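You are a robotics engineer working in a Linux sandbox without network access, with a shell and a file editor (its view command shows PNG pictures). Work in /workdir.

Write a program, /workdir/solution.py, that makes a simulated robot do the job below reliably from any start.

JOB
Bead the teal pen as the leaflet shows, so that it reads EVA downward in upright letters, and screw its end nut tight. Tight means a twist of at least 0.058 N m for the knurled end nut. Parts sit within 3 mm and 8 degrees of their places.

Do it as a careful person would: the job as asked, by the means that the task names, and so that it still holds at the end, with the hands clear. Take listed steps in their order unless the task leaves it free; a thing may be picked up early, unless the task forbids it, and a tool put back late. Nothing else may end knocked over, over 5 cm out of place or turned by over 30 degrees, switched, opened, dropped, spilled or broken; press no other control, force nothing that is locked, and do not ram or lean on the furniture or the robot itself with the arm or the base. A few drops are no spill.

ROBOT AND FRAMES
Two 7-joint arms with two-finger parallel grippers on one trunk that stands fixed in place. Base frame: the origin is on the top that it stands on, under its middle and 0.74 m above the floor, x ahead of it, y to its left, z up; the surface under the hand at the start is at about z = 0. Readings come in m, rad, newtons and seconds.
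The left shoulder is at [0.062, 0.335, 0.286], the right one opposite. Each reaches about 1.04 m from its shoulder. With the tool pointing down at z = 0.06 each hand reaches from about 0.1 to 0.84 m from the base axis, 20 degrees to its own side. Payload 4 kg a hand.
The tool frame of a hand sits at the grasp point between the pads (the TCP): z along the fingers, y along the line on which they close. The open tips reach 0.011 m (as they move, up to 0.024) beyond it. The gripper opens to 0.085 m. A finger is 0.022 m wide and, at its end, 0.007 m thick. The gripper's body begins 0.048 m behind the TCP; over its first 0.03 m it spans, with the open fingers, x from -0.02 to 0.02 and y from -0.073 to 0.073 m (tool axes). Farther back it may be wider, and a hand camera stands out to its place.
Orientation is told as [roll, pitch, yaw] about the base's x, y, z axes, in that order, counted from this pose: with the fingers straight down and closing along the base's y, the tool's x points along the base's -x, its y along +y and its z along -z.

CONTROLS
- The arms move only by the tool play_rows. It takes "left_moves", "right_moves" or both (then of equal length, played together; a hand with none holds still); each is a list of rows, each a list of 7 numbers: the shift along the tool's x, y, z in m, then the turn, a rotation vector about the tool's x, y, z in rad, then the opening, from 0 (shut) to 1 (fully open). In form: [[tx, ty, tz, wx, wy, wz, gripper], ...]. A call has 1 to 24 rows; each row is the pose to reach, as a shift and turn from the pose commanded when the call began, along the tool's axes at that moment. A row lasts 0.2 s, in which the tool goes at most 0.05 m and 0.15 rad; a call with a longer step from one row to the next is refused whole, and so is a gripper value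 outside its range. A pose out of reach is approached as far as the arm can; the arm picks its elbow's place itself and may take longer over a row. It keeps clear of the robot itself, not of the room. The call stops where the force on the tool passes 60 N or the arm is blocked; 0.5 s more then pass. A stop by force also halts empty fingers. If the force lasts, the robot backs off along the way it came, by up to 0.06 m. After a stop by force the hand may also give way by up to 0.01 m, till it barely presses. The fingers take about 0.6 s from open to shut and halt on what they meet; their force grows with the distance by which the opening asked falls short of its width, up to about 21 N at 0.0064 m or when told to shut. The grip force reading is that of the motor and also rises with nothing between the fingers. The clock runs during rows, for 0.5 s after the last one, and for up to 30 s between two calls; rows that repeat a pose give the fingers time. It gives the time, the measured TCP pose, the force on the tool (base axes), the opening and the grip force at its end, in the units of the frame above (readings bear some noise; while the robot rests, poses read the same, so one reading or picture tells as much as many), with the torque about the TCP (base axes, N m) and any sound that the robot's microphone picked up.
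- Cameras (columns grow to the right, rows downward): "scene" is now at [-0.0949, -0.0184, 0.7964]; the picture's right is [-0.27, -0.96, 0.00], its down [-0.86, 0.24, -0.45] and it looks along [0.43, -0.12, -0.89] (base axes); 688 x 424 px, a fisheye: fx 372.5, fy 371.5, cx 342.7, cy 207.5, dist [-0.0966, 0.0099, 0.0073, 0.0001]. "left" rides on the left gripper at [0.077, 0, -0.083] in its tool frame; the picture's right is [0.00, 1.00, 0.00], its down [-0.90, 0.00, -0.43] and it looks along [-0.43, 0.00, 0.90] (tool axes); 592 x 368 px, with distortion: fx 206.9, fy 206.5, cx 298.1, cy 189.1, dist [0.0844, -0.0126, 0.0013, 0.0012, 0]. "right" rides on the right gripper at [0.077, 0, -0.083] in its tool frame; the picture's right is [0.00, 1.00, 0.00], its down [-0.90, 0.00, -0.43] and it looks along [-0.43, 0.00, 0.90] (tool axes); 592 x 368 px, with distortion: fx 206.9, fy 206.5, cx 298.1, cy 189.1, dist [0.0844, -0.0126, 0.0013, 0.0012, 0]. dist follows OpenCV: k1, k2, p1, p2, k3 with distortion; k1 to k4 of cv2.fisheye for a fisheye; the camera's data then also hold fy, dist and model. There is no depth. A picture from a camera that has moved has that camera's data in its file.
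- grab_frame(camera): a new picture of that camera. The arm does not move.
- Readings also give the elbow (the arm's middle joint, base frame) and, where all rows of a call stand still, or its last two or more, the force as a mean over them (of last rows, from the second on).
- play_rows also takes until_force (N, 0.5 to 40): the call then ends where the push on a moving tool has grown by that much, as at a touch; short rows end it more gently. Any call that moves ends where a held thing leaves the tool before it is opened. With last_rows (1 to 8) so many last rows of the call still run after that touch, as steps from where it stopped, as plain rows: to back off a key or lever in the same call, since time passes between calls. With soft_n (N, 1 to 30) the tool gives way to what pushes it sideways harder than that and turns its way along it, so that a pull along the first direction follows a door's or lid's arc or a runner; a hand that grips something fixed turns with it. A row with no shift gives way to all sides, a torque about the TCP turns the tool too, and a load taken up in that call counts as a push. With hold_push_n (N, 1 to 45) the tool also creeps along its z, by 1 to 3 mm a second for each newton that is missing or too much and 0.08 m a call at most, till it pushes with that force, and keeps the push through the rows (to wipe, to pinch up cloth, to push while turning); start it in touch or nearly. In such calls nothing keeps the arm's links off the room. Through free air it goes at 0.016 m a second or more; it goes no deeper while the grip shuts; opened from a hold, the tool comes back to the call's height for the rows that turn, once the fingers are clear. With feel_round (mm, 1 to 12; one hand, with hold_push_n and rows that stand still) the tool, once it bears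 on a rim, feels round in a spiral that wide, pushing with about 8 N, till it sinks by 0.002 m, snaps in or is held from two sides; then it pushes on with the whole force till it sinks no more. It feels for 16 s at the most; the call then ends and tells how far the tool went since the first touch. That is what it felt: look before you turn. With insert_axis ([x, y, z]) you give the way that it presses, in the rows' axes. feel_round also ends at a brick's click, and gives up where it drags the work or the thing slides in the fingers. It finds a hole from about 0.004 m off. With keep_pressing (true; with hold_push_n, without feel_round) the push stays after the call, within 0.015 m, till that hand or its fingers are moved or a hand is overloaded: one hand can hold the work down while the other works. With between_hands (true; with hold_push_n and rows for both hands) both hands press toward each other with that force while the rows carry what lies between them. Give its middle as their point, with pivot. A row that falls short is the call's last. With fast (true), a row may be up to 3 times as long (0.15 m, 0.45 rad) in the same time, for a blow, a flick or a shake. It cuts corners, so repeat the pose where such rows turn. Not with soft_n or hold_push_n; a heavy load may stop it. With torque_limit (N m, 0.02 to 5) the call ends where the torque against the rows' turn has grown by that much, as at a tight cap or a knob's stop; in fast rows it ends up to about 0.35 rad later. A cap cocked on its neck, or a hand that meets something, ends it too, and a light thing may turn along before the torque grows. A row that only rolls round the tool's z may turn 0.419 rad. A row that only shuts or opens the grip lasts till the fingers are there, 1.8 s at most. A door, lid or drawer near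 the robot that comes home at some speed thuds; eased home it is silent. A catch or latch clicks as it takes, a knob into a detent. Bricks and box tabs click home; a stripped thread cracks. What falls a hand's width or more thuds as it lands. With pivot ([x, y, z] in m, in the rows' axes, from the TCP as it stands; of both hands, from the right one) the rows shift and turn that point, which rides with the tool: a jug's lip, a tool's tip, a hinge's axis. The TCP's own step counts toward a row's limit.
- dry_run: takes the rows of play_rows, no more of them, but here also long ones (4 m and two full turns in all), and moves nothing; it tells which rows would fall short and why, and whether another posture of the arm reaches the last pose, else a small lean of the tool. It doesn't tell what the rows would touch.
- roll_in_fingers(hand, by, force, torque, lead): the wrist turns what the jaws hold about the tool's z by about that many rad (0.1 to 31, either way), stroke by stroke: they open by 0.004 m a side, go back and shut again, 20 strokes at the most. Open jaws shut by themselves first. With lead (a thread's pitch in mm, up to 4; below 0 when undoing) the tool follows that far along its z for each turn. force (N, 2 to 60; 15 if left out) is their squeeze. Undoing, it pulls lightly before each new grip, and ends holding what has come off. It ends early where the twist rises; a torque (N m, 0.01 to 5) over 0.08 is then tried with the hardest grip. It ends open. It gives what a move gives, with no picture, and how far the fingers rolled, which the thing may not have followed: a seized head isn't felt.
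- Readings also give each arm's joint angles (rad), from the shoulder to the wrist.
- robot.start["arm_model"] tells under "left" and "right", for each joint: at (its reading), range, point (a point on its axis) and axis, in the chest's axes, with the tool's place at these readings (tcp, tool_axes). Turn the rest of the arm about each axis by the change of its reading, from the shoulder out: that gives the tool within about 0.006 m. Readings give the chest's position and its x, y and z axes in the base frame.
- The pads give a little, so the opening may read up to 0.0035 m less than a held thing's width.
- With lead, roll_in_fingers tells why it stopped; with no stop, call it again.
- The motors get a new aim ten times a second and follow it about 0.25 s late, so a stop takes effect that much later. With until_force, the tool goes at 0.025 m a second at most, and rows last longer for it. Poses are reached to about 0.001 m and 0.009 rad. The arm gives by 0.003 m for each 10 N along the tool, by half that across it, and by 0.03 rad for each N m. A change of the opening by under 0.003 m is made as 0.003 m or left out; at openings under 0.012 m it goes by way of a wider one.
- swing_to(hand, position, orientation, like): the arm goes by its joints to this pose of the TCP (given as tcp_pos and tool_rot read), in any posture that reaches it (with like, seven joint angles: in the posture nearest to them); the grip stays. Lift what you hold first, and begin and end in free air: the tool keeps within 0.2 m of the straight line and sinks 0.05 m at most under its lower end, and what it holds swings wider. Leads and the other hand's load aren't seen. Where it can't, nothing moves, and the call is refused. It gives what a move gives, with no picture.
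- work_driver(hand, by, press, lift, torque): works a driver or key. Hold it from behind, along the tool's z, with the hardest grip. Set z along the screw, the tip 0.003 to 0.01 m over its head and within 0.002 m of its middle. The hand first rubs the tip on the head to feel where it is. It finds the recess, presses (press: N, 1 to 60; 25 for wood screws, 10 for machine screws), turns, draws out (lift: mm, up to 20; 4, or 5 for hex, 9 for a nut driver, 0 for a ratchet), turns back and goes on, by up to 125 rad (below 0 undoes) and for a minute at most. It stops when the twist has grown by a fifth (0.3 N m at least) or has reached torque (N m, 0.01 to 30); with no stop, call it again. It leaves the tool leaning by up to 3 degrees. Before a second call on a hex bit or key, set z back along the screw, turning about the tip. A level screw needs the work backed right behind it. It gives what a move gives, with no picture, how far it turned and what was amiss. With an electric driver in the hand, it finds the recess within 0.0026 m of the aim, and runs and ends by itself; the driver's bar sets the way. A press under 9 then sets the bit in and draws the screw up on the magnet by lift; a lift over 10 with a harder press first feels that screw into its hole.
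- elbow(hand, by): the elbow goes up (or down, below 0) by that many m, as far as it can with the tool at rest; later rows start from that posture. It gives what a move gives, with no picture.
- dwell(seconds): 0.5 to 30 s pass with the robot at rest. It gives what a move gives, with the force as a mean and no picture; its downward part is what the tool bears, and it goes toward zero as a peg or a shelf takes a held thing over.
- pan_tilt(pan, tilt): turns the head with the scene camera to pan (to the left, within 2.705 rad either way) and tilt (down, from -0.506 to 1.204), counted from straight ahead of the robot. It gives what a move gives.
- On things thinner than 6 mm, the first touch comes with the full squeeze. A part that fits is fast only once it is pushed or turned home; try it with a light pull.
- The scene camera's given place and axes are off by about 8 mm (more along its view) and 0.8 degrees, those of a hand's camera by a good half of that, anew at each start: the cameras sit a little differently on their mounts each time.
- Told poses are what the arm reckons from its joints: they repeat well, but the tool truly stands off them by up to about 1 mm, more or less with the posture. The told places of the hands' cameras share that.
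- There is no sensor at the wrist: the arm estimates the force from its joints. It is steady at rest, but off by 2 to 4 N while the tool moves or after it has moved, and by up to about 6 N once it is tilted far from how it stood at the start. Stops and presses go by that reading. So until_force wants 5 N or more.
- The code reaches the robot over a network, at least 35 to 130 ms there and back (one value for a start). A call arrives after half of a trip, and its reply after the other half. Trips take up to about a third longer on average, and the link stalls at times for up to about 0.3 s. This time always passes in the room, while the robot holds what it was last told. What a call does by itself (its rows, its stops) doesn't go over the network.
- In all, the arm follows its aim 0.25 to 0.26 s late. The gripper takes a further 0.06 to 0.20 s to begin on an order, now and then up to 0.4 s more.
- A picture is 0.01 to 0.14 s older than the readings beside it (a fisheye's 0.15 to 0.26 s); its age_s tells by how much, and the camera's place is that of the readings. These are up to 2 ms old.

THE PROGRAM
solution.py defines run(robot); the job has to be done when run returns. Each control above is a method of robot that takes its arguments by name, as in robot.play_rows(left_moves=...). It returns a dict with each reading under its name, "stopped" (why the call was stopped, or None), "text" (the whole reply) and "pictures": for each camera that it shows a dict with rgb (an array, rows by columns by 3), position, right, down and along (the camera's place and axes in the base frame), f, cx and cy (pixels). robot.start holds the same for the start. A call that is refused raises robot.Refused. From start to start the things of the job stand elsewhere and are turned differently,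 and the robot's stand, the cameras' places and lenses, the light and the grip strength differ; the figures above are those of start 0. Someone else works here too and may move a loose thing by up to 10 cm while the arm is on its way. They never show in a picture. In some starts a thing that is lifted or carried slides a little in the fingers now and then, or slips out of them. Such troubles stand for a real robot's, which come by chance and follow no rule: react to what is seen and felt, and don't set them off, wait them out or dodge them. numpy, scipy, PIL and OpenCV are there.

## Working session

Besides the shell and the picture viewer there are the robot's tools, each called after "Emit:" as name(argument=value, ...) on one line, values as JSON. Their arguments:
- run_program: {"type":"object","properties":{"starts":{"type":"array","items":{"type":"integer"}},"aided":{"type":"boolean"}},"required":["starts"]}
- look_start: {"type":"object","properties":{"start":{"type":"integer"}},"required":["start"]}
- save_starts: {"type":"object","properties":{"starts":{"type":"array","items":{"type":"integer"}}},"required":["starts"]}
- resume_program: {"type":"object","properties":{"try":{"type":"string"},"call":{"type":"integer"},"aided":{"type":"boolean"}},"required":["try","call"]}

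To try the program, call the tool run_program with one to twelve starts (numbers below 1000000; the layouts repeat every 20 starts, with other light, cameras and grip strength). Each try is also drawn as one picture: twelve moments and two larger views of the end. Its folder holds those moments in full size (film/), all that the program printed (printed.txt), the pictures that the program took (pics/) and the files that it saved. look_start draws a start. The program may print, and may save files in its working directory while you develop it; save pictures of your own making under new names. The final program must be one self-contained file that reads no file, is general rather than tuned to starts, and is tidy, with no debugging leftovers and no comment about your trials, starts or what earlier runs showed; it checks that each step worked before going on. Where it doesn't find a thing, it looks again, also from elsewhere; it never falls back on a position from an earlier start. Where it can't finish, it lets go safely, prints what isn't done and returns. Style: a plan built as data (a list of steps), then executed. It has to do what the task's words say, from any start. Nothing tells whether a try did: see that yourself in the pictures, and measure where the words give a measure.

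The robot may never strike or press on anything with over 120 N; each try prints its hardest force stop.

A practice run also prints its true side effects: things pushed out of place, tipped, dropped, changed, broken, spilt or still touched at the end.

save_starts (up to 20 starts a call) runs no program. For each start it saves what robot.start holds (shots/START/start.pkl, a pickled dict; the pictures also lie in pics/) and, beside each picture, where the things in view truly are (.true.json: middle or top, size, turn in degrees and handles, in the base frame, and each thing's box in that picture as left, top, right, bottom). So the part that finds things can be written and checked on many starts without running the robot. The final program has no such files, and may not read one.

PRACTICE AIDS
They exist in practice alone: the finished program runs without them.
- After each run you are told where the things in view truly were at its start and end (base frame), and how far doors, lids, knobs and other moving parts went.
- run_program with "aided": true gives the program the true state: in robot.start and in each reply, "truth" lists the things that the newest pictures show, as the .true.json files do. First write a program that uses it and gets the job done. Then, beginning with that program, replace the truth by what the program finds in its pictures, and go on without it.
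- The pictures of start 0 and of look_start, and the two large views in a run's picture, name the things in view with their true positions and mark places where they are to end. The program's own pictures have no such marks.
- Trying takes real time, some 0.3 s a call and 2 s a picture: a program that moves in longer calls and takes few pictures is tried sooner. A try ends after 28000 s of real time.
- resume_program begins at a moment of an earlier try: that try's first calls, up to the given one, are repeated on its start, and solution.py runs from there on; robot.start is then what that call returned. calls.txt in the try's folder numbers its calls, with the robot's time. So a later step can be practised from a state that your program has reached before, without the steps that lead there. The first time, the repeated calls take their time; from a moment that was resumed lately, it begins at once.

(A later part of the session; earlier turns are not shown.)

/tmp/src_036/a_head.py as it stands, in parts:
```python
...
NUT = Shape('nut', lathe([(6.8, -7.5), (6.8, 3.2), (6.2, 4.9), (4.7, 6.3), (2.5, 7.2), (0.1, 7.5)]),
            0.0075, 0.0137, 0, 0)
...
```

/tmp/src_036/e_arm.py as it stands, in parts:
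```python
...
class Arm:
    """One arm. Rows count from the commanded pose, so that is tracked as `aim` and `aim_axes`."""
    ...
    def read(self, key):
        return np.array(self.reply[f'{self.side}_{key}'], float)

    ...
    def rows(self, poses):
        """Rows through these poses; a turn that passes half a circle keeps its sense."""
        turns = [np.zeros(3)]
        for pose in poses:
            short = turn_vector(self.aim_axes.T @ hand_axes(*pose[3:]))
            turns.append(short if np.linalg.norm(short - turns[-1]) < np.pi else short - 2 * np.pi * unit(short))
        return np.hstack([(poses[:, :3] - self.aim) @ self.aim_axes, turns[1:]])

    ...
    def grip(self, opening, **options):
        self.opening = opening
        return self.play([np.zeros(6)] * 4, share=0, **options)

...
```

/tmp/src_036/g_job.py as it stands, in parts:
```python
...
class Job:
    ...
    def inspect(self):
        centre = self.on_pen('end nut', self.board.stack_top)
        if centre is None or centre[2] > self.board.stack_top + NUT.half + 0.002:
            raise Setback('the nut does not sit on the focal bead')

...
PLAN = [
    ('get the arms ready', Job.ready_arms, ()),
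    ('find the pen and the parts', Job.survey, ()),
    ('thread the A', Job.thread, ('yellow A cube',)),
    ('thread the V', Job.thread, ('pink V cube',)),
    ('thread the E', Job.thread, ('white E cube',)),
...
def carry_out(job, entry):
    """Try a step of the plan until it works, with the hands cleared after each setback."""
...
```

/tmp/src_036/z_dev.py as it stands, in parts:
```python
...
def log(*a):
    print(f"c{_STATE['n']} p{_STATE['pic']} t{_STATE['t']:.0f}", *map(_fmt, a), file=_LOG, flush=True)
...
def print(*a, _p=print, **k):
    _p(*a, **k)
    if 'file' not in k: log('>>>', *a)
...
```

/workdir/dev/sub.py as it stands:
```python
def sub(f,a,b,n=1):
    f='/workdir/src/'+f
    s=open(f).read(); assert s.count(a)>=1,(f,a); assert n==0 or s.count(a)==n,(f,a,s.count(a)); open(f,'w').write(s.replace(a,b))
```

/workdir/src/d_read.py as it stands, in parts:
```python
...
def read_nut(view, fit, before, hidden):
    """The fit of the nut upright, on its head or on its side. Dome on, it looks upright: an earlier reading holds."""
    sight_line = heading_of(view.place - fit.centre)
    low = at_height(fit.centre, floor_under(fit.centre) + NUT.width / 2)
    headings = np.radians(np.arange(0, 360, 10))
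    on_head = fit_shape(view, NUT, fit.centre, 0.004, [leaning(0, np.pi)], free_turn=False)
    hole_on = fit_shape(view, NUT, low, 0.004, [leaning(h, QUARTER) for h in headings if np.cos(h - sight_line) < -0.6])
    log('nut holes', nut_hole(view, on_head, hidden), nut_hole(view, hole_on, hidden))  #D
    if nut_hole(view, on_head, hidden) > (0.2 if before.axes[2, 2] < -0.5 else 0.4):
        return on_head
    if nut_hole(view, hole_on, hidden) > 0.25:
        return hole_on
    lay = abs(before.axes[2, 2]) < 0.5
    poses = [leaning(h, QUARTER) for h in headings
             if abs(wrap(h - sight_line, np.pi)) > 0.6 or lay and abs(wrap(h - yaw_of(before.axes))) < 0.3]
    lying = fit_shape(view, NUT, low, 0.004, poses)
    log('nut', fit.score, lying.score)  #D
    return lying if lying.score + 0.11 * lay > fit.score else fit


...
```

```bash
cd /workdir; cat > /tmp/e5.py <<'EOF'
exec(open('/workdir/dev/sub.py').read())
sub('d_read.py', "    return lying if lying.score + 0.11 * lay > fit.score else fit", "    return lying if lying.score - fit.score > (-0.11 if lay else 0.025) else fit")
sub('g_job.py', "self.board.stack_top + NUT.half + 0.002:", "self.board.stack_top + NUT.half + 0.003:")
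EOF
python3 /tmp/e5.py; cat > dev/stress.py <<'EOF'

# practice harness only: lets parts fall while they are carried, to exercise the recovery
def run(robot):
    rng = np.random.default_rng(int(robot.start['pictures']['right']['rgb'][::7, ::7].sum()))
    job = Job(robot); drops = []
    _play = Arm.play
    def play(self, rows, turned=0.0, share=0.25, **guards):
        if self.side == 'right' and job.held and not job.on_rod and not guards and len(rows) > 2 and np.any(rows[-1]) and len(drops) < 4 and rng.random() < 0.02 * len(rows):
            k = rng.integers(1, len(rows) + 1)
            stopped = _play(self, rows[:k], turned * k / len(rows), share)
            if stopped: return stopped
            drops.append(k); log('DROP', job.held.name, self.place)
            self.grip(0.028); self.grip(0.0)
            return 'dropped'
        return _play(self, rows, turned, share, **guards)
    Arm.play = play
    _print = print
    for e in PLAN[:7]:
        if not carry_out(job, e): print('Not done', e[0]); return
    print('Done')
EOF
python3 dev/exp.py dev/stress.py; cat dev/exp.py; rm -rf /tmp/src_037; cp -r src /tmp/src_037
```

```text
import sys,glob
# usage: python3 dev/exp.py snippet.py  -> solution.py = src (without run) + snippet + dev wrapper
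text=''.join(open(f).read() for f in sorted(glob.glob('/workdir/src/[a-y]*.py')))
text+='\n\n'+open(sys.argv[1]).read()+open('/workdir/src/z_dev.py').read()
open('/workdir/solution.py','w').write(text); compile(text,'s','exec')
```

Emit:
run_program(starts=[161,162,163,164,165,167,168,169,170,171,172,173], aided=true)

```text
start 161: the program ran to its end; ended at 397 s after 261 calls; force stops 0; side effects: pen barrel is still touched; picture: runs/037_start161/film.png
truly, at the start (base frame, m): yellow letter cube middle [0.387, 0.105, 0.02], turned -149.0 degrees; pink letter cube middle [0.359, -0.136, 0.02], turned 61.0 degrees; white letter cube middle [0.285, -0.014, 0.02], turned -94.0 degrees; purple focal bead middle [0.256, 0.11, 0.021], turned 69.0 degrees; knurled end nut middle [0.213, 0.042, 0.02], turned -91.0 degrees; green letter cube middle [0.355, 0.06, 0.02], turned -82.0 degrees; teal pen middle [0.315, -0.07, 0.094], turned -90.0 degrees; leaflet middle [0.583, -0.06, 0.133], turned -92.0 degrees; blue letter cube middle [0.365, -0.28, 0.02], turned -104.0 degrees; grey project board middle [0.315, -0.07, 0.027], turned -90.0 degrees
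truly, at the end (base frame, m): yellow letter cube middle [0.315, -0.072, 0.108], turned -90.0 degrees; pink letter cube middle [0.315, -0.072, 0.124], turned 0.0 degrees; white letter cube middle [0.315, -0.072, 0.14], turned -91.0 degrees; purple focal bead middle [0.315, -0.072, 0.157], turned 99.0 degrees; knurled end nut middle [0.316, -0.073, 0.177], turned 20.0 degrees; teal pen middle [0.316, -0.071, 0.094], turned -90.0 degrees; grey project board middle [0.315, -0.07, 0.027], turned -90.0 degrees; green letter cube middle [0.355, 0.06, 0.02], turned -82.0 degrees; blue letter cube middle [0.365, -0.28, 0.02], turned -104.0 degrees; leaflet middle [0.583, -0.06, 0.133], turned -92.0 degrees
thread the A: the yellow A cube is no longer where it was seen
thread the A: the right arm was stopped: dropped
thread the A: the right arm was stopped: dropped
thread the V: the right arm was stopped: dropped
thread the V: the right arm was stopped: dropped
Done

start 162: the program ran to its end; ended at 482 s after 353 calls; force stops 0; side effects: pen barrel is still touched; picture: runs/037_start162/film.png
truly, at the start (base frame, m): yellow letter cube middle [0.412, 0.056, 0.02], turned 175.0 degrees; pink letter cube middle [0.321, 0.081, 0.02], turned 123.0 degrees; white letter cube middle [0.446, -0.127, 0.02], turned -96.0 degrees; purple focal bead middle [0.291, 0.213, 0.021], turned 58.0 degrees; knurled end nut middle [0.23, -0.038, 0.02], turned -41.0 degrees; teal pen middle [0.365, 0.08, 0.094], turned -90.0 degrees; blue letter cube middle [0.415, -0.13, 0.02], turned -104.0 degrees; green letter cube middle [0.405, 0.21, 0.02], turned -82.0 degrees; grey project board middle [0.365, 0.08, 0.027], turned -90.0 degrees; leaflet middle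 [0.633, 0.098, 0.133], turned -90.0 degrees
truly, at the end (base frame, m): yellow letter cube middle [0.367, 0.081, 0.108], turned -92.0 degrees; pink letter cube middle [0.367, 0.082, 0.124], turned 86.0 degrees; white letter cube middle [0.367, 0.082, 0.14], turned -94.0 degrees; purple focal bead middle [0.367, 0.082, 0.157], turned 112.0 degrees; knurled end nut middle [0.366, 0.082, 0.177], turned 63.0 degrees; teal pen middle [0.366, 0.081, 0.094], turned -90.0 degrees; grey project board middle [0.365, 0.08, 0.027], turned -90.0 degrees; green letter cube middle [0.405, 0.21, 0.02], turned -82.0 degrees; blue letter cube middle [0.415, -0.13, 0.02], turned -104.0 degrees; leaflet middle [0.633, 0.098, 0.133], turned -90.0 degrees
thread the A: the right arm was stopped: dropped
thread the A: the yellow A cube is no longer where it was seen
thread the A: the right arm was stopped: the held thing left the tool
thread the A: the right arm was stopped: the held thing left the tool
thread the V: the right arm was stopped: dropped
thread the V: the right arm was stopped: dropped
thread the E: the right arm was stopped: dropped
thread the focal bead: the right arm was stopped: the held thing left the tool
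start the end nut: the right arm was stopped: the held thing left the tool
Done

start 163: the program ran to its end; ended at 469 s after 312 calls; force stops 0; side effects: pen barrel is still touched; picture: runs/037_start163/film.png
truly, at the start (base frame, m): yellow letter cube middle [0.278, 0.183, 0.02], turned -127.0 degrees; pink letter cube middle [0.407, 0.034, 0.02], turned 52.0 degrees; white letter cube middle [0.42, -0.071, 0.02], turned 169.0 degrees; leaflet middle [0.573, 0.03, 0.133], turned -90.0 degrees; teal pen middle [0.315, 0.03, 0.094], turned -90.0 degrees; green letter cube middle [0.355, 0.16, 0.02], turned -82.0 degrees; blue letter cube middle [0.365, -0.18, 0.02], turned -104.0 degrees; grey project board middle [0.315, 0.03, 0.027], turned -90.0 degrees
truly, at the end (base frame, m): yellow letter cube middle [0.314, 0.029, 0.108], turned 90.0 degrees; pink letter cube middle [0.314, 0.029, 0.124], turned -180.0 degrees; white letter cube middle [0.314, 0.029, 0.14], turned 179.0 degrees; purple focal bead middle [0.314, 0.028, 0.157], turned 116.0 degrees; knurled end nut middle [0.315, 0.028, 0.177], turned -165.0 degrees; teal pen middle [0.315, 0.029, 0.094], turned -90.0 degrees; grey project board middle [0.315, 0.03, 0.027], turned -90.0 degrees; green letter cube middle [0.355, 0.16, 0.02], turned -82.0 degrees; blue letter cube middle [0.365, -0.18, 0.02], turned -104.0 degrees; leaflet middle [0.573, 0.03, 0.133], turned -90.0 degrees
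truly, parts that move: second window handle turns from 0 (shut) to 90 (open) degrees: 0 at the start, 0 to 0 on the way, 0 at the end
thread the A: the right arm was stopped: dropped
thread the A: the yellow A cube is no longer where it was seen
thread the A: the right arm was stopped: dropped
thread the A: the right arm was stopped: dropped
thread the A: the right arm was stopped: dropped
Done

start 164: the program ran to its end; ended at 353 s after 241 calls; force stops 0; side effects: pen barrel is still touched; picture: runs/037_start164/film.png
truly, at the start (base frame, m): yellow letter cube middle [0.434, -0.161, 0.02], turned 138.0 degrees; pink letter cube middle [0.457, -0.082, 0.02], turned -81.0 degrees; white letter cube middle [0.368, -0.103, 0.02], turned -148.0 degrees; purple focal bead middle [0.267, 0.188, 0.021], turned -121.0 degrees; knurled end nut middle [0.263, 0.064, 0.02], turned 73.0 degrees; teal pen middle [0.365, -0.02, 0.094], turned -90.0 degrees; blue letter cube middle [0.415, -0.23, 0.02], turned -104.0 degrees; green letter cube middle [0.405, 0.11, 0.02], turned -82.0 degrees; leaflet middle [0.623, -0.02, 0.133], turned -90.0 degrees; grey project board middle [0.365, -0.02, 0.027], turned -90.0 degrees
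truly, at the end (base frame, m): yellow letter cube middle [0.366, -0.019, 0.108], turned -180.0 degrees; pink letter cube middle [0.366, -0.019, 0.124], turned 90.0 degrees; white letter cube middle [0.366, -0.019, 0.14], turned 83.0 degrees; purple focal bead middle [0.366, -0.019, 0.157], turned -94.0 degrees; knurled end nut middle [0.365, -0.018, 0.177], turned -168.0 degrees; teal pen middle [0.365, -0.019, 0.094], turned -90.0 degrees; grey project board middle [0.365, -0.02, 0.027], turned -90.0 degrees; green letter cube middle [0.405, 0.11, 0.02], turned -82.0 degrees; blue letter cube middle [0.415, -0.23, 0.02], turned -104.0 degrees; leaflet middle [0.623, -0.02, 0.133], turned -90.0 degrees
thread the A: the right arm was stopped: dropped
thread the V: the right arm was stopped: dropped
thread the V: the right arm was stopped: dropped
thread the E: the right arm was stopped: dropped
Done

start 165: the program ran to its end; ended at 329 s after 238 calls; force stops 0; side effects: pen barrel is still touched; picture: runs/037_start165/film.png
truly, at the start (base frame, m): yellow letter cube middle [0.414, -0.075, 0.02], turned -20.0 degrees; pink letter cube middle [0.416, 0.126, 0.02], turned -28.0 degrees; white letter cube middle [0.476, -0.173, 0.02], turned -113.0 degrees; purple focal bead middle [0.301, -0.036, 0.021], turned -129.0 degrees; knurled end nut middle [0.25, 0.143, 0.02], turned -52.0 degrees; green letter cube middle [0.405, 0.06, 0.02], turned -82.0 degrees; teal pen middle [0.365, -0.07, 0.094], turned -90.0 degrees; leaflet middle [0.624, -0.017, 0.133], turned -90.0 degrees; grey project board middle [0.365, -0.07, 0.027], turned -90.0 degrees; blue letter cube middle [0.415, -0.28, 0.02], turned -104.0 degrees
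truly, at the end (base frame, m): yellow letter cube middle [0.364, -0.071, 0.108], turned 90.0 degrees; pink letter cube middle [0.364, -0.071, 0.124], turned 1.0 degrees; white letter cube middle [0.364, -0.071, 0.14], turned -89.0 degrees; purple focal bead middle [0.364, -0.072, 0.157], turned -68.0 degrees; knurled end nut middle [0.364, -0.072, 0.177], turned 65.0 degrees; teal pen middle [0.365, -0.071, 0.094], turned -90.0 degrees; grey project board middle [0.365, -0.07, 0.027], turned -90.0 degrees; green letter cube middle [0.405, 0.06, 0.02], turned -82.0 degrees; blue letter cube middle [0.415, -0.28, 0.02], turned -104.0 degrees; leaflet middle [0.624, -0.017, 0.133], turned -90.0 degrees
thread the A: the right arm was stopped: dropped
thread the A: the right arm was stopped: dropped
thread the A: the right arm was stopped: dropped
thread the A: the right arm was stopped: dropped
Done

start 167: the program ran to its end; ended at 446 s after 306 calls; force stops 0; side effects: pen barrel is still touched; picture: runs/037_start167/film.png
truly, at the start (base frame, m): yellow letter cube middle [0.465, -0.143, 0.02], turned 70.0 degrees; pink letter cube middle [0.355, 0.081, 0.02], turned -164.0 degrees; white letter cube middle [0.406, -0.184, 0.02], turned -26.0 degrees; knurled end nut middle [0.289, -0.25, 0.02], turned 14.0 degrees; blue letter cube middle [0.415, -0.28, 0.02], turned -104.0 degrees; teal pen middle [0.365, -0.07, 0.094], turned -90.0 degrees; green letter cube middle [0.405, 0.06, 0.02], turned -82.0 degrees; leaflet middle [0.623, -0.07, 0.133], turned -90.0 degrees; grey project board middle [0.365, -0.07, 0.027], turned -90.0 degrees
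truly, at the end (base frame, m): yellow letter cube middle [0.364, -0.071, 0.108], turned -91.0 degrees; pink letter cube middle [0.364, -0.07, 0.124], turned -91.0 degrees; white letter cube middle [0.364, -0.071, 0.14], turned -1.0 degrees; purple focal bead middle [0.364, -0.071, 0.157], turned -167.0 degrees; knurled end nut middle [0.365, -0.071, 0.177], turned 129.0 degrees; teal pen middle [0.365, -0.07, 0.094], turned -90.0 degrees; grey project board middle [0.365, -0.07, 0.027], turned -90.0 degrees; green letter cube middle [0.404, 0.06, 0.02], turned -83.0 degrees; blue letter cube middle [0.415, -0.28, 0.02], turned -104.0 degrees; leaflet middle [0.623, -0.07, 0.133], turned -90.0 degrees
thread the A: the yellow A cube is no longer where it was seen
thread the A: the right arm was stopped: dropped
thread the focal bead: the right arm was stopped: dropped
thread the focal bead: the right arm was stopped: dropped
thread the focal bead: the right arm was stopped: dropped
Done

start 168: the program ran to its end; ended at 309 s after 242 calls; force stops 0; side effects: none; picture: runs/037_start168/film.png
truly, at the start (base frame, m): yellow letter cube middle [0.309, 0.195, 0.02], turned 66.0 degrees; pink letter cube middle [0.292, 0.125, 0.02], turned 46.0 degrees; white letter cube middle [0.383, 0.051, 0.02], turned 57.0 degrees; purple focal bead middle [0.22, 0.186, 0.021], turned -30.0 degrees; knurled end nut middle [0.174, 0.213, 0.02], turned -39.0 degrees; teal pen middle [0.315, 0.03, 0.094], turned -90.0 degrees; leaflet middle [0.58, 0.017, 0.133], turned -91.0 degrees; grey project board middle [0.315, 0.03, 0.027], turned -90.0 degrees; green letter cube middle [0.355, 0.16, 0.02], turned -82.0 degrees; blue letter cube middle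 [0.365, -0.18, 0.02], turned -104.0 degrees
truly, at the end (base frame, m): yellow letter cube middle [0.315, 0.03, 0.108], turned 90.0 degrees; pink letter cube middle [0.314, 0.029, 0.124], turned 90.0 degrees; white letter cube middle [0.314, 0.029, 0.14], turned 89.0 degrees; purple focal bead middle [0.314, 0.029, 0.157], turned 8.0 degrees; knurled end nut middle [0.174, 0.213, 0.02], turned -39.0 degrees; teal pen middle [0.314, 0.029, 0.094], turned -90.0 degrees; grey project board middle [0.315, 0.03, 0.027], turned -90.0 degrees; green letter cube middle [0.355, 0.16, 0.02], turned -82.0 degrees; leaflet middle [0.58, 0.017, 0.133], turned -91.0 degrees; blue letter cube middle [0.365, -0.18, 0.02], turned -104.0 degrees; second window handle middle [0.728, 0.507, 0.637], turned to 0.0 degrees (shut 0.0, open 90.0)
truly, parts that move: second window handle turns from 0 (shut) to 90 (open) degrees: 0 at the start, 0 to 0 on the way, 0 at the end
thread the V: the pink V cube is no longer where it was seen
thread the E: the right arm was stopped: dropped
thread the focal bead: the right arm was stopped: dropped
start the end nut: there is no room for the hand
start the end nut: there is no room for the hand
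start the end nut: there is no room for the hand
start the end nut: there is no room for the hand
start the end nut: there is no room for the hand
start the end nut: there is no room for the hand
start the end nut: there is no room for the hand
start the end nut: there is no room for the hand
start the end nut: there is no room for the hand
start the end nut: there is no room for the hand
start the end nut: there is no room for the hand
start the end nut: there is no room for the hand
start the end nut: there is no room for the hand
start the end nut: there is no room for the hand
start the end nut: there is no room for the hand
Not done start the end nut

start 169: the program ran to its end; ended at 442 s after 315 calls; force stops 0; side effects: pen barrel is still touched; picture: runs/037_start169/film.png
truly, at the start (base frame, m): yellow letter cube middle [0.374, -0.223, 0.02], turned -134.0 degrees; pink letter cube middle [0.387, 0.042, 0.02], turned -77.0 degrees; white letter cube middle [0.474, -0.042, 0.02], turned -30.0 degrees; purple focal bead middle [0.285, 0.125, 0.021], turned -103.0 degrees; green letter cube middle [0.405, 0.11, 0.02], turned -82.0 degrees; teal pen middle [0.365, -0.02, 0.094], turned -90.0 degrees; leaflet middle [0.632, 0.067, 0.133], turned -90.0 degrees; blue letter cube middle [0.415, -0.23, 0.02], turned -104.0 degrees; grey project board middle [0.365, -0.02, 0.027], turned -90.0 degrees
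truly, at the end (base frame, m): yellow letter cube middle [0.365, -0.021, 0.108], turned -91.0 degrees; pink letter cube middle [0.365, -0.022, 0.124], turned 88.0 degrees; white letter cube middle [0.365, -0.022, 0.14], turned -2.0 degrees; purple focal bead middle [0.365, -0.022, 0.157], turned -103.0 degrees; knurled end nut middle [0.365, -0.023, 0.177], turned 31.0 degrees; teal pen middle [0.365, -0.021, 0.094], turned -91.0 degrees; grey project board middle [0.365, -0.02, 0.027], turned -90.0 degrees; green letter cube middle [0.405, 0.11, 0.02], turned -82.0 degrees; blue letter cube middle [0.415, -0.23, 0.02], turned -104.0 degrees; leaflet middle [0.632, 0.067, 0.133], turned -90.0 degrees
thread the V: the right arm was stopped: dropped
thread the V: the right arm was stopped: dropped
clear the hands: the right arm was stopped: dropped
thread the V: the right arm was stopped: dropped
thread the V: the right arm was stopped: the held thing left the tool
thread the E: the right arm was stopped: the held thing left the tool
Done

start 170: the program ran to its end; ended at 377 s after 287 calls; force stops 0; side effects: pen barrel is still touched; picture: runs/037_start170/film.png
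truly, at the start (base frame, m): yellow letter cube middle [0.405, -0.14, 0.02], turned 170.0 degrees; pink letter cube middle [0.414, 0.047, 0.02], turned -52.0 degrees; white letter cube middle [0.286, -0.193, 0.02], turned -16.0 degrees; purple focal bead middle [0.233, 0.082, 0.021], turned -36.0 degrees; knurled end nut middle [0.234, 0.231, 0.02], turned -14.0 degrees; green letter cube middle [0.355, 0.16, 0.02], turned -82.0 degrees; teal pen middle [0.315, 0.03, 0.094], turned -90.0 degrees; blue letter cube middle [0.365, -0.18, 0.02], turned -104.0 degrees; leaflet middle [0.579, 0.028, 0.133], turned -91.0 degrees; grey project board middle [0.315, 0.03, 0.027], turned -90.0 degrees
truly, at the end (base frame, m): yellow letter cube middle [0.316, 0.03, 0.108], turned 177.0 degrees; pink letter cube middle [0.317, 0.029, 0.124], turned -3.0 degrees; white letter cube middle [0.317, 0.029, 0.14], turned -3.0 degrees; purple focal bead middle [0.317, 0.029, 0.157], turned -9.0 degrees; knurled end nut middle [0.317, 0.029, 0.177], turned 104.0 degrees; teal pen middle [0.316, 0.029, 0.094], turned -91.0 degrees; grey project board middle [0.315, 0.03, 0.027], turned -90.0 degrees; green letter cube middle [0.355, 0.16, 0.02], turned -82.0 degrees; blue letter cube middle [0.365, -0.18, 0.02], turned -104.0 degrees; leaflet middle [0.579, 0.028, 0.133], turned -91.0 degrees
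truly, parts that move: second window handle turns from 0 (shut) to 90 (open) degrees: 0 at the start, 0 to 0 on the way, 0 at the end
thread the V: the right arm was stopped: dropped
thread the V: the right arm was stopped: dropped
thread the V: the right arm was stopped: the held thing left the tool
thread the V: the right arm was stopped: dropped
thread the E: the right arm was stopped: the held thing left the tool
thread the E: the right arm was stopped: dropped
Done

start 171: the program ran to its end; ended at 390 s after 275 calls; force stops 0; side effects: pen barrel is still touched; picture: runs/037_start171/film.png
truly, at the start (base frame, m): yellow letter cube middle [0.456, -0.037, 0.02], turned 106.0 degrees; pink letter cube middle [0.338, -0.071, 0.02], turned -157.0 degrees; white letter cube middle [0.46, 0.087, 0.02], turned 51.0 degrees; purple focal bead middle [0.306, 0.092, 0.021], turned 70.0 degrees; knurled end nut middle [0.243, -0.142, 0.02], turned -128.0 degrees; teal pen middle [0.365, 0.03, 0.094], turned -90.0 degrees; green letter cube middle [0.405, 0.16, 0.02], turned -82.0 degrees; leaflet middle [0.626, 0.042, 0.133], turned -91.0 degrees; grey project board middle [0.365, 0.03, 0.027], turned -90.0 degrees; blue letter cube middle [0.415, -0.18, 0.02], turned -104.0 degrees
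truly, at the end (base frame, m): yellow letter cube middle [0.364, 0.029, 0.108], turned 180.0 degrees; pink letter cube middle [0.363, 0.029, 0.124], turned -90.0 degrees; white letter cube middle [0.363, 0.029, 0.14], turned 90.0 degrees; purple focal bead middle [0.363, 0.028, 0.157], turned 111.0 degrees; knurled end nut middle [0.364, 0.028, 0.177], turned -17.0 degrees; teal pen middle [0.364, 0.029, 0.094], turned -91.0 degrees; grey project board middle [0.365, 0.03, 0.027], turned -90.0 degrees; green letter cube middle [0.405, 0.16, 0.02], turned -82.0 degrees; blue letter cube middle [0.415, -0.18, 0.02], turned -104.0 degrees; leaflet middle [0.626, 0.042, 0.133], turned -91.0 degrees
thread the V: the right arm was stopped: dropped
thread the V: the right arm was stopped: dropped
thread the focal bead: the right arm was stopped: dropped
thread the focal bead: the right arm was stopped: dropped
Done

start 172: the program ran to its end; ended at 424 s after 300 calls; force stops 0; side effects: pen barrel is still touched; picture: runs/037_start172/film.png
truly, at the start (base frame, m): yellow letter cube middle [0.429, 0.058, 0.02], turned 84.0 degrees; pink letter cube middle [0.396, 0.128, 0.02], turned 68.0 degrees; white letter cube middle [0.364, 0.086, 0.02], turned -13.0 degrees; purple focal bead middle [0.266, 0.107, 0.021], turned 84.0 degrees; knurled end nut middle [0.293, -0.253, 0.02], turned 86.0 degrees; green letter cube middle [0.405, 0.16, 0.02], turned -82.0 degrees; teal pen middle [0.365, 0.03, 0.094], turned -90.0 degrees; leaflet middle [0.629, 0.049, 0.133], turned -92.0 degrees; blue letter cube middle [0.415, -0.18, 0.02], turned -104.0 degrees; grey project board middle [0.365, 0.03, 0.027], turned -90.0 degrees
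truly, at the end (base frame, m): yellow letter cube middle [0.364, 0.032, 0.108], turned 91.0 degrees; pink letter cube middle [0.364, 0.033, 0.124], turned -179.0 degrees; white letter cube middle [0.364, 0.033, 0.14], turned 0.0 degrees; purple focal bead middle [0.365, 0.034, 0.157], turned 113.0 degrees; knurled end nut middle [0.365, 0.034, 0.177], turned -169.0 degrees; teal pen middle [0.365, 0.032, 0.094], turned -90.0 degrees; grey project board middle [0.365, 0.03, 0.027], turned -90.0 degrees; green letter cube middle [0.405, 0.16, 0.02], turned -82.0 degrees; blue letter cube middle [0.415, -0.18, 0.02], turned -104.0 degrees; leaflet middle [0.629, 0.049, 0.133], turned -92.0 degrees
thread the A: the right arm was stopped: the held thing left the tool
thread the A: the right arm was stopped: dropped
thread the A: the right arm was stopped: dropped
thread the E: the right arm was stopped: dropped
start the end nut: the right arm was stopped: dropped
Done

start 173: the program ran to its end; ended at 425 s after 303 calls; force stops 0; side effects: pen barrel is still touched; picture: runs/037_start173/film.png
truly, at the start (base frame, m): yellow letter cube middle [0.445, -0.176, 0.02], turned 149.0 degrees; pink letter cube middle [0.345, -0.115, 0.02], turned 26.0 degrees; white letter cube middle [0.345, -0.004, 0.02], turned 98.0 degrees; purple focal bead middle [0.295, 0.079, 0.021], turned 139.0 degrees; knurled end nut middle [0.281, 0.132, 0.02], turned -70.0 degrees; teal pen middle [0.365, -0.07, 0.094], turned -90.0 degrees; green letter cube middle [0.405, 0.06, 0.02], turned -82.0 degrees; blue letter cube middle [0.415, -0.28, 0.02], turned -104.0 degrees; leaflet middle [0.628, -0.122, 0.133], turned -91.0 degrees; grey project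 board middle [0.365, -0.07, 0.027], turned -90.0 degrees
truly, at the end (base frame, m): yellow letter cube middle [0.364, -0.07, 0.108], turned -180.0 degrees; pink letter cube middle [0.364, -0.071, 0.124], turned 90.0 degrees; white letter cube middle [0.364, -0.07, 0.14], turned -179.0 degrees; purple focal bead middle [0.364, -0.071, 0.157], turned 169.0 degrees; knurled end nut middle [0.365, -0.071, 0.177], turned 49.0 degrees; teal pen middle [0.365, -0.07, 0.094], turned -90.0 degrees; grey project board middle [0.365, -0.07, 0.027], turned -90.0 degrees; green letter cube middle [0.405, 0.06, 0.02], turned -82.0 degrees; blue letter cube middle [0.415, -0.28, 0.02], turned -104.0 degrees; leaflet middle [0.628, -0.122, 0.133], turned -91.0 degrees
thread the V: the right arm was stopped: dropped
start the end nut: the end nut is no longer where it was seen
start the end nut: the right arm was stopped: dropped
start the end nut: the right arm was stopped: dropped
Done
```

```bash
cd /workdir; grep -n "on pen pu" -A14 runs/037_start168/log.txt | tail -15 | cut -c1-210; echo; for s in 033_start148 032_start128; do grep "grasp end\|dry" runs/$s/log.txt | cut -c1-200; done; cat /tmp/a11.py | head -40
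```

```text
124:c212 p52 t288 on pen pu [2.16 2.17] [-0.79 0.63 0.04] 1.01 [0 0]
125-c214 p53 t289 block 1.723 [-0.3087 0.5476]
126-c214 p53 t289 stock gr0 bl0 en0 3
127-c214 p53 t289 >>> start the end nut: there is no room for the hand
128-c216 p54 t290 block 1.719 [-0.1107 0.3966]
129-c216 p54 t290 stock gr0 bl0 en0 3
130-c216 p54 t290 >>> start the end nut: there is no room for the hand
131-c218 p55 t292 block 1.716 [-0.1073 0.4014]
132-c218 p55 t292 stock gr0 bl0 en0 3
133-c218 p55 t292 >>> start the end nut: there is no room for the hand
134-c220 p56 t293 block 1.716 [-0.1394 0.4317]
135-c220 p56 t293 stock gr0 bl0 en0 3
136-c220 p56 t293 >>> start the end nut: there is no room for the hand
137-c222 p57 t295 block 1.705 [-0.1214 0.4771]
138-c222 p57 t295 stock gr0 bl0 en0 3

c387 p110 t423 grasp end nut [-2.36 0.00 0.00 0.03 1.00 0.00] [0.1729 0.2133 0.0195]
c406 p116 t440 grasp end nut [-3.67 0.00 0.00 0.03 1.00 0.00] [0.1734 0.2128 0.0195]
c425 p122 t457 grasp end nut [-4.19 0.00 0.00 0.03 1.00 0.00] [0.1726 0.2139 0.0195]
c379 p81 t574 grasp end nut [-2.36 0.00 0.00 0.03 1.00 0.00] [0.1743 0.2133 0.0195]
exec(open('/workdir/dev/rec.py').read())
start,rec=pickle.load(open('runs/029_start118/rec.pkl','rb'))
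class R: pass
r=R(); r.start=start
arm=Arm(r,'right'); left=Arm(r,'left')
rng=np.random.default_rng(0)
def feas(room,shape,fit):
    o=rate_grasps(arm,room,shape,fit)
    for c,p,g in o[:60]:
        way=arm.way_down(p,g.yaw,g.tilt)
        if all(room.clearance(q[:3],g)>0.0015 for q in np.linspace(*way[-3:-1],8)): return c,g
t=time.time()
for where in ('block','felt'):
  for shape,top in ((NUT,0.166),(BEAD,0.148),(CUBE,0.132)):
    bad=0;n=0
    while n<40:
        board=Board(np.array([rng.choice([0.315,0.365]),rng.uniform(-0.12,0.08),0]),0.0); board.stack_top=top
        rad=shape.width/2
        if where=='block':
            xy=rng.uniform(-1,1,2)*BLOCK_HALF[:2]
            if np.hypot(*xy)<rad+0.0065: continue
            z=BLOCK_TOP
        else:
            xy=rng.uniform(-1,1,2)*(BLOCK_HALF[:2]+0.025); z=FELT_Z
            if (np.abs(xy)<BLOCK_HALF[:2]+rad+0.001).all(): continue
        n+=1
        room=Room(board,[],left.shoulder,z)
        fit=Fit(board.to_base([*xy,z+shape.half]),leaning(rng.uniform(0,6.28),QUARTER*rng.integers(2)),2)
        f=feas(room,shape,fit)
        if not f: bad+=1; print('  none',where,shape.name,board.centre[:2]*1e3,xy*1e3,np.degrees([yaw_of(fit.axes),lean_of(fit.axes)]))
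    print(where,shape.name,'bad',bad,'of',n,round(time.time()-t))
```

```bash
cd /workdir && ls && wc -l src/*.py && cat src/f_grasp.py
```

```text
build.py
dev
pics
runs
shots
solution.py
src
start0
  138 src/a_head.py
  176 src/b_vision.py
   28 src/c_hand.py
  189 src/d_find.py
  136 src/d_read.py
  175 src/e_arm.py
  148 src/f_grasp.py
  573 src/g_job.py
   39 src/z_dev.py
 1602 total


# ------------------------------------------------------------ choosing grasps

YAW_RANGE = (-4.85, 0.1)
TIP_CLEARANCE = 0.0025
GRASP_TOLERANCE = np.array([0.003, 0.002, 0.0022])
LOW_TILT, HIGH_TILT, STANDING_YAW = np.radians([-32, 43, -50])
TILTS = (0, 0.2, -0.2, 0.4, -0.4, 0.6, LOW_TILT, HIGH_TILT)

# `shift` sets the pads off along the tool's x; a `square` grasp is fit for threading;
# `pitch` is the tilt that is added before the part is put down again.
Grasp = namedtuple('Grasp', 'yaw tilt shift opening square pitch')

# `offset` and `axis` are the part's middle and its up in the tool frame.
Held = namedtuple('Held', 'name offset axis grasp')
Option = namedtuple('Option', 'cost place grasp')


def grasp_place(centre, grasp):
    """The TCP that puts the pads round this point with their tips just clear of the floor."""
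    axes = hand_axes(grasp.yaw, grasp.tilt)
    middle = centre + grasp.shift * axes[:, 0]
    tip_z = floor_under(centre) + TIP_CLEARANCE + 0.009 * abs(np.sin(grasp.tilt))
    return middle + ((middle[2] - tip_z) / np.cos(grasp.tilt) - TIP) * axes[:, 2]


class Room:
    """What the hand has to keep clear of above a floor: pen, other parts, the other shoulder, trunk and leaflet."""

    def __init__(self, board, others, shoulder, floor):
        self.board, self.others = board, others
        wall = np.vstack([np.linspace(a * BLOCK_HALF, b * BLOCK_HALF, 14) for a, b in
                          [((1, 1, 0), (1, -1, 0)), ((1, -1, 0), (-1, -1, 0)),
                           ((-1, -1, 0), (-1, 1, 0)), ((-1, 1, 0), (1, 1, 0))]])
        balls = [(*board.to_base(p + z * UP), 0) for p in wall for z in FELT_Z + BLOCK.half * np.array([0.4, 1.2, 2])]
        for z in np.arange(ROD_TOP, 0.05, -0.004):
            radius = COLLAR_RADIUS if z < COLLAR_TOP else STACK_RADIUS if z < board.stack_top else ROD_RADIUS
            balls.append((*at_height(board.centre, z), radius + (0.001 if z < COLLAR_TOP - 0.02 else 0.003)))
        balls += [(*at_height(place, FELT_Z + CUBE.half), 0.011) for place in others]
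        balls += [(*shoulder + z * UP, 0.09) for z in np.arange(-0.2, 0.21, 0.05)]
        self.balls = np.array([ball for ball in balls if ball[2] > floor + 0.001])
        self.hands = {}

    def clearance(self, place, grasp):
        if grasp.opening not in self.hands:
            solids = hand_solids(grasp.opening)
            self.hands[grasp.opening] = np.vstack(solids), [ConvexHull(s).equations for s in solids]
        corners, pieces = self.hands[grasp.opening]
        axes = hand_axes(grasp.yaw, grasp.tilt)
        balls = (self.balls[:, :3] - place) @ axes
        gaps = [((balls @ faces[:, :3].T + faces[:, 3]).max(1) - self.balls[:, 3]).min() for faces in pieces]
        corners = place + corners @ axes.T
        x, y, z = self.board.to_local(corners).T
        edge = np.maximum(abs(x) - BOARD_HALF[0], abs(y) - BOARD_HALF[1])[z < FELT_Z].min(initial=1)
        leaflet = 0.9 * (FELT_HALF[0] + 0.012 + 0.48 * z - x).min()
        trunk = np.hypot(*corners[:, :2].T).min() - 0.08
        # The elbow swings out beyond a leaning wrist, and nothing is known of the room beside the board.
        wrist = self.board.to_local(place - WRIST * axes[:, 2])
        side = wrist[1] + FELT_HALF[1] + 0.01 - 0.16 * abs(np.sin(grasp.tilt))
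        return min(*gaps, edge, leaflet, trunk, side)

    def hides(self, centre, place, grasp):
        """Whether the pen or its block stands between a part and the camera of a hand that is about to take it."""
        camera = place + hand_axes(grasp.yaw, grasp.tilt) @ CAMERA_PLACE
        sight_lines = np.linspace(centre, [camera, backed(camera, grasp.yaw, grasp.tilt)], 30)
        x, y, z = np.abs(self.board.to_local(sight_lines)).T
        block = (x < BLOCK_HALF[0]) & (y < BLOCK_HALF[1]) & (z < BLOCK_TOP)
        return bool(np.any(block | (np.hypot(x, y) < 0.014) & (z < self.board.stack_top)))


def awkwardness(arm, room, place, grasp, margin=0.008):
    """The cost of a pose for its want of room and its strain on the arm; infinite if it cannot be taken."""
    if not (YAW_RANGE[0] < grasp.yaw < YAW_RANGE[1] and arm.in_range(place, grasp.yaw, grasp.tilt)):
        return np.inf
    gap = room.clearance(place, grasp)
    return 23 * max(1 - gap / margin, 0) ** 2 + 5 * arm.strain(place, grasp.yaw, grasp.tilt) if gap > 0.0015 else np.inf


def standing_grasps(shape, axes):
    """Grasps after which a pitch of the hand turns a fallen part so far that it settles upright, or half way."""
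    heading, lean = yaw_of(axes), lean_of(axes)
    if lean > 3 * QUARTER / 2:
        ends = [(heading + turned, QUARTER) for turned in np.arange(0, 6, shape.period or QUARTER / 3)]
    elif shape is BEAD:
        ends = [(heading, lean), (heading + np.pi, np.pi - lean)]
    else:
        ends = [(heading, lean)]
    # A lying nut is so low that only the pads' lower corners get round it.
    shift = -0.004 if shape is NUT else 0.0
    return [Grasp(wrap(toward - np.pi - np.mean(YAW_RANGE)) + np.mean(YAW_RANGE), LOW_TILT, shift,
                  round(shape.width + 0.018, 3), False, min(pitch, HIGH_TILT - LOW_TILT))
            for toward, pitch in ends if pitch < QUARTER + 0.15]


def rate_grasps(arm, room, shape, fit, tried):
    """The ways to take a part, best first: square from above if there is room, else leaning or askew.

    The places and yaws that were `tried` in vain count against grasps like them.
    """
    upright = not lies(fit.axes)
    period = QUARTER if shape is CUBE else np.pi if shape is NUT and not upright else 0
    standing = [] if upright else standing_grasps(shape, fit.axes)
    rated = [(abs(grasp.yaw - STANDING_YAW) - 12, grasp) for grasp in standing]
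    first = yaw_of(fit.axes) % np.radians(15) if period else 0.0
    for yaw in np.arange(first - 2 * np.pi, YAW_RANGE[1], np.radians(15)):
        askew = abs(wrap(yaw - yaw_of(fit.axes), period)) if period else 0.0
        width = shape.width + 0.005 * np.sin(2 * askew)
        for tilt, shift, slack in product(TILTS, (0, 0.005, -0.005), (0.018, 0.009)):
            square = upright and askew < 0.01 and not tilt and not shift
            cost = ((slack < 0.01) + 0.4 * abs(yaw + 0.5) + 6 * (not square)
                    + 4 * abs(tilt) + 160 * abs(shift) + 6 * askew)
            rated.append((cost, Grasp(yaw, tilt, shift, round(width + slack, 3), square, 0.0)))
    options = []
    for cost, grasp in rated:
        place = grasp_place(fit.centre, grasp)
        failures = sum(apart(place, other) < 0.03 and abs(grasp.yaw - yaw) < 0.4 for other, yaw in tried)
        cost += 16 * room.hides(fit.centre, place, grasp) + 4 * failures ** 2
        options.append((cost + awkwardness(arm, room, place, grasp), place, grasp))
    return ranked(options)


def rate_releases(arm, room, held):
    """The ways to put a held part on a free spot, best first; a fallen one is laid ready to be stood up."""
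    board, shape, tilt = room.board, PARTS[held.name].shape, held.grasp.tilt + held.grasp.pitch
    rated = []
    for x, y in product(np.arange(-0.06, 0.061, 0.03), np.arange(-0.24, 0.241, 0.03)):
        spot = board.to_base([x, y, 0])
        free = min([apart(spot, other) for other in room.others], default=1)
        if apart(spot, board.centre) < 0.11 or free < 0.035 or not 0.32 < apart(spot, arm.shoulder) < 0.58:
            continue
        for yaw in np.arange(YAW_RANGE[0] + 0.14, YAW_RANGE[1], np.radians(15)):
            grasp, axes = held.grasp._replace(yaw=yaw, tilt=tilt), hand_axes(yaw, tilt)
            axis = axes @ held.axis
            spot[2] = FELT_Z + shape.half * abs(axis[2]) + shape.width / 2 * np.hypot(*axis[:2])
            place = spot - axes @ held.offset
            place[2] = max(place[2], FELT_Z + 0.0015 + TIP * np.cos(tilt) + 0.011 * abs(np.sin(tilt)))
            cost = (awkwardness(arm, room, place, grasp, 0.016) + 3 * apart(place, arm.aim) + 60 * max(0.07 - free, 0)
                    + 0.1 * abs(yaw - arm.yaw) + 2 * bool(grasp.pitch) * abs(yaw - STANDING_YAW))
            if axis[2] < 0.7 and not grasp.pitch:
                cost += min(awkwardness(arm, room, grasp_place(spot, then), then, 0.024)
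                            + 3 * abs(then.yaw - STANDING_YAW) for then in standing_grasps(shape, settled(axis)))
            rated.append((cost, place, grasp))
    return ranked(rated)


def ranked(options):
    return sorted((Option(*option) for option in options if option[0] < np.inf), key=lambda option: option.cost)
```

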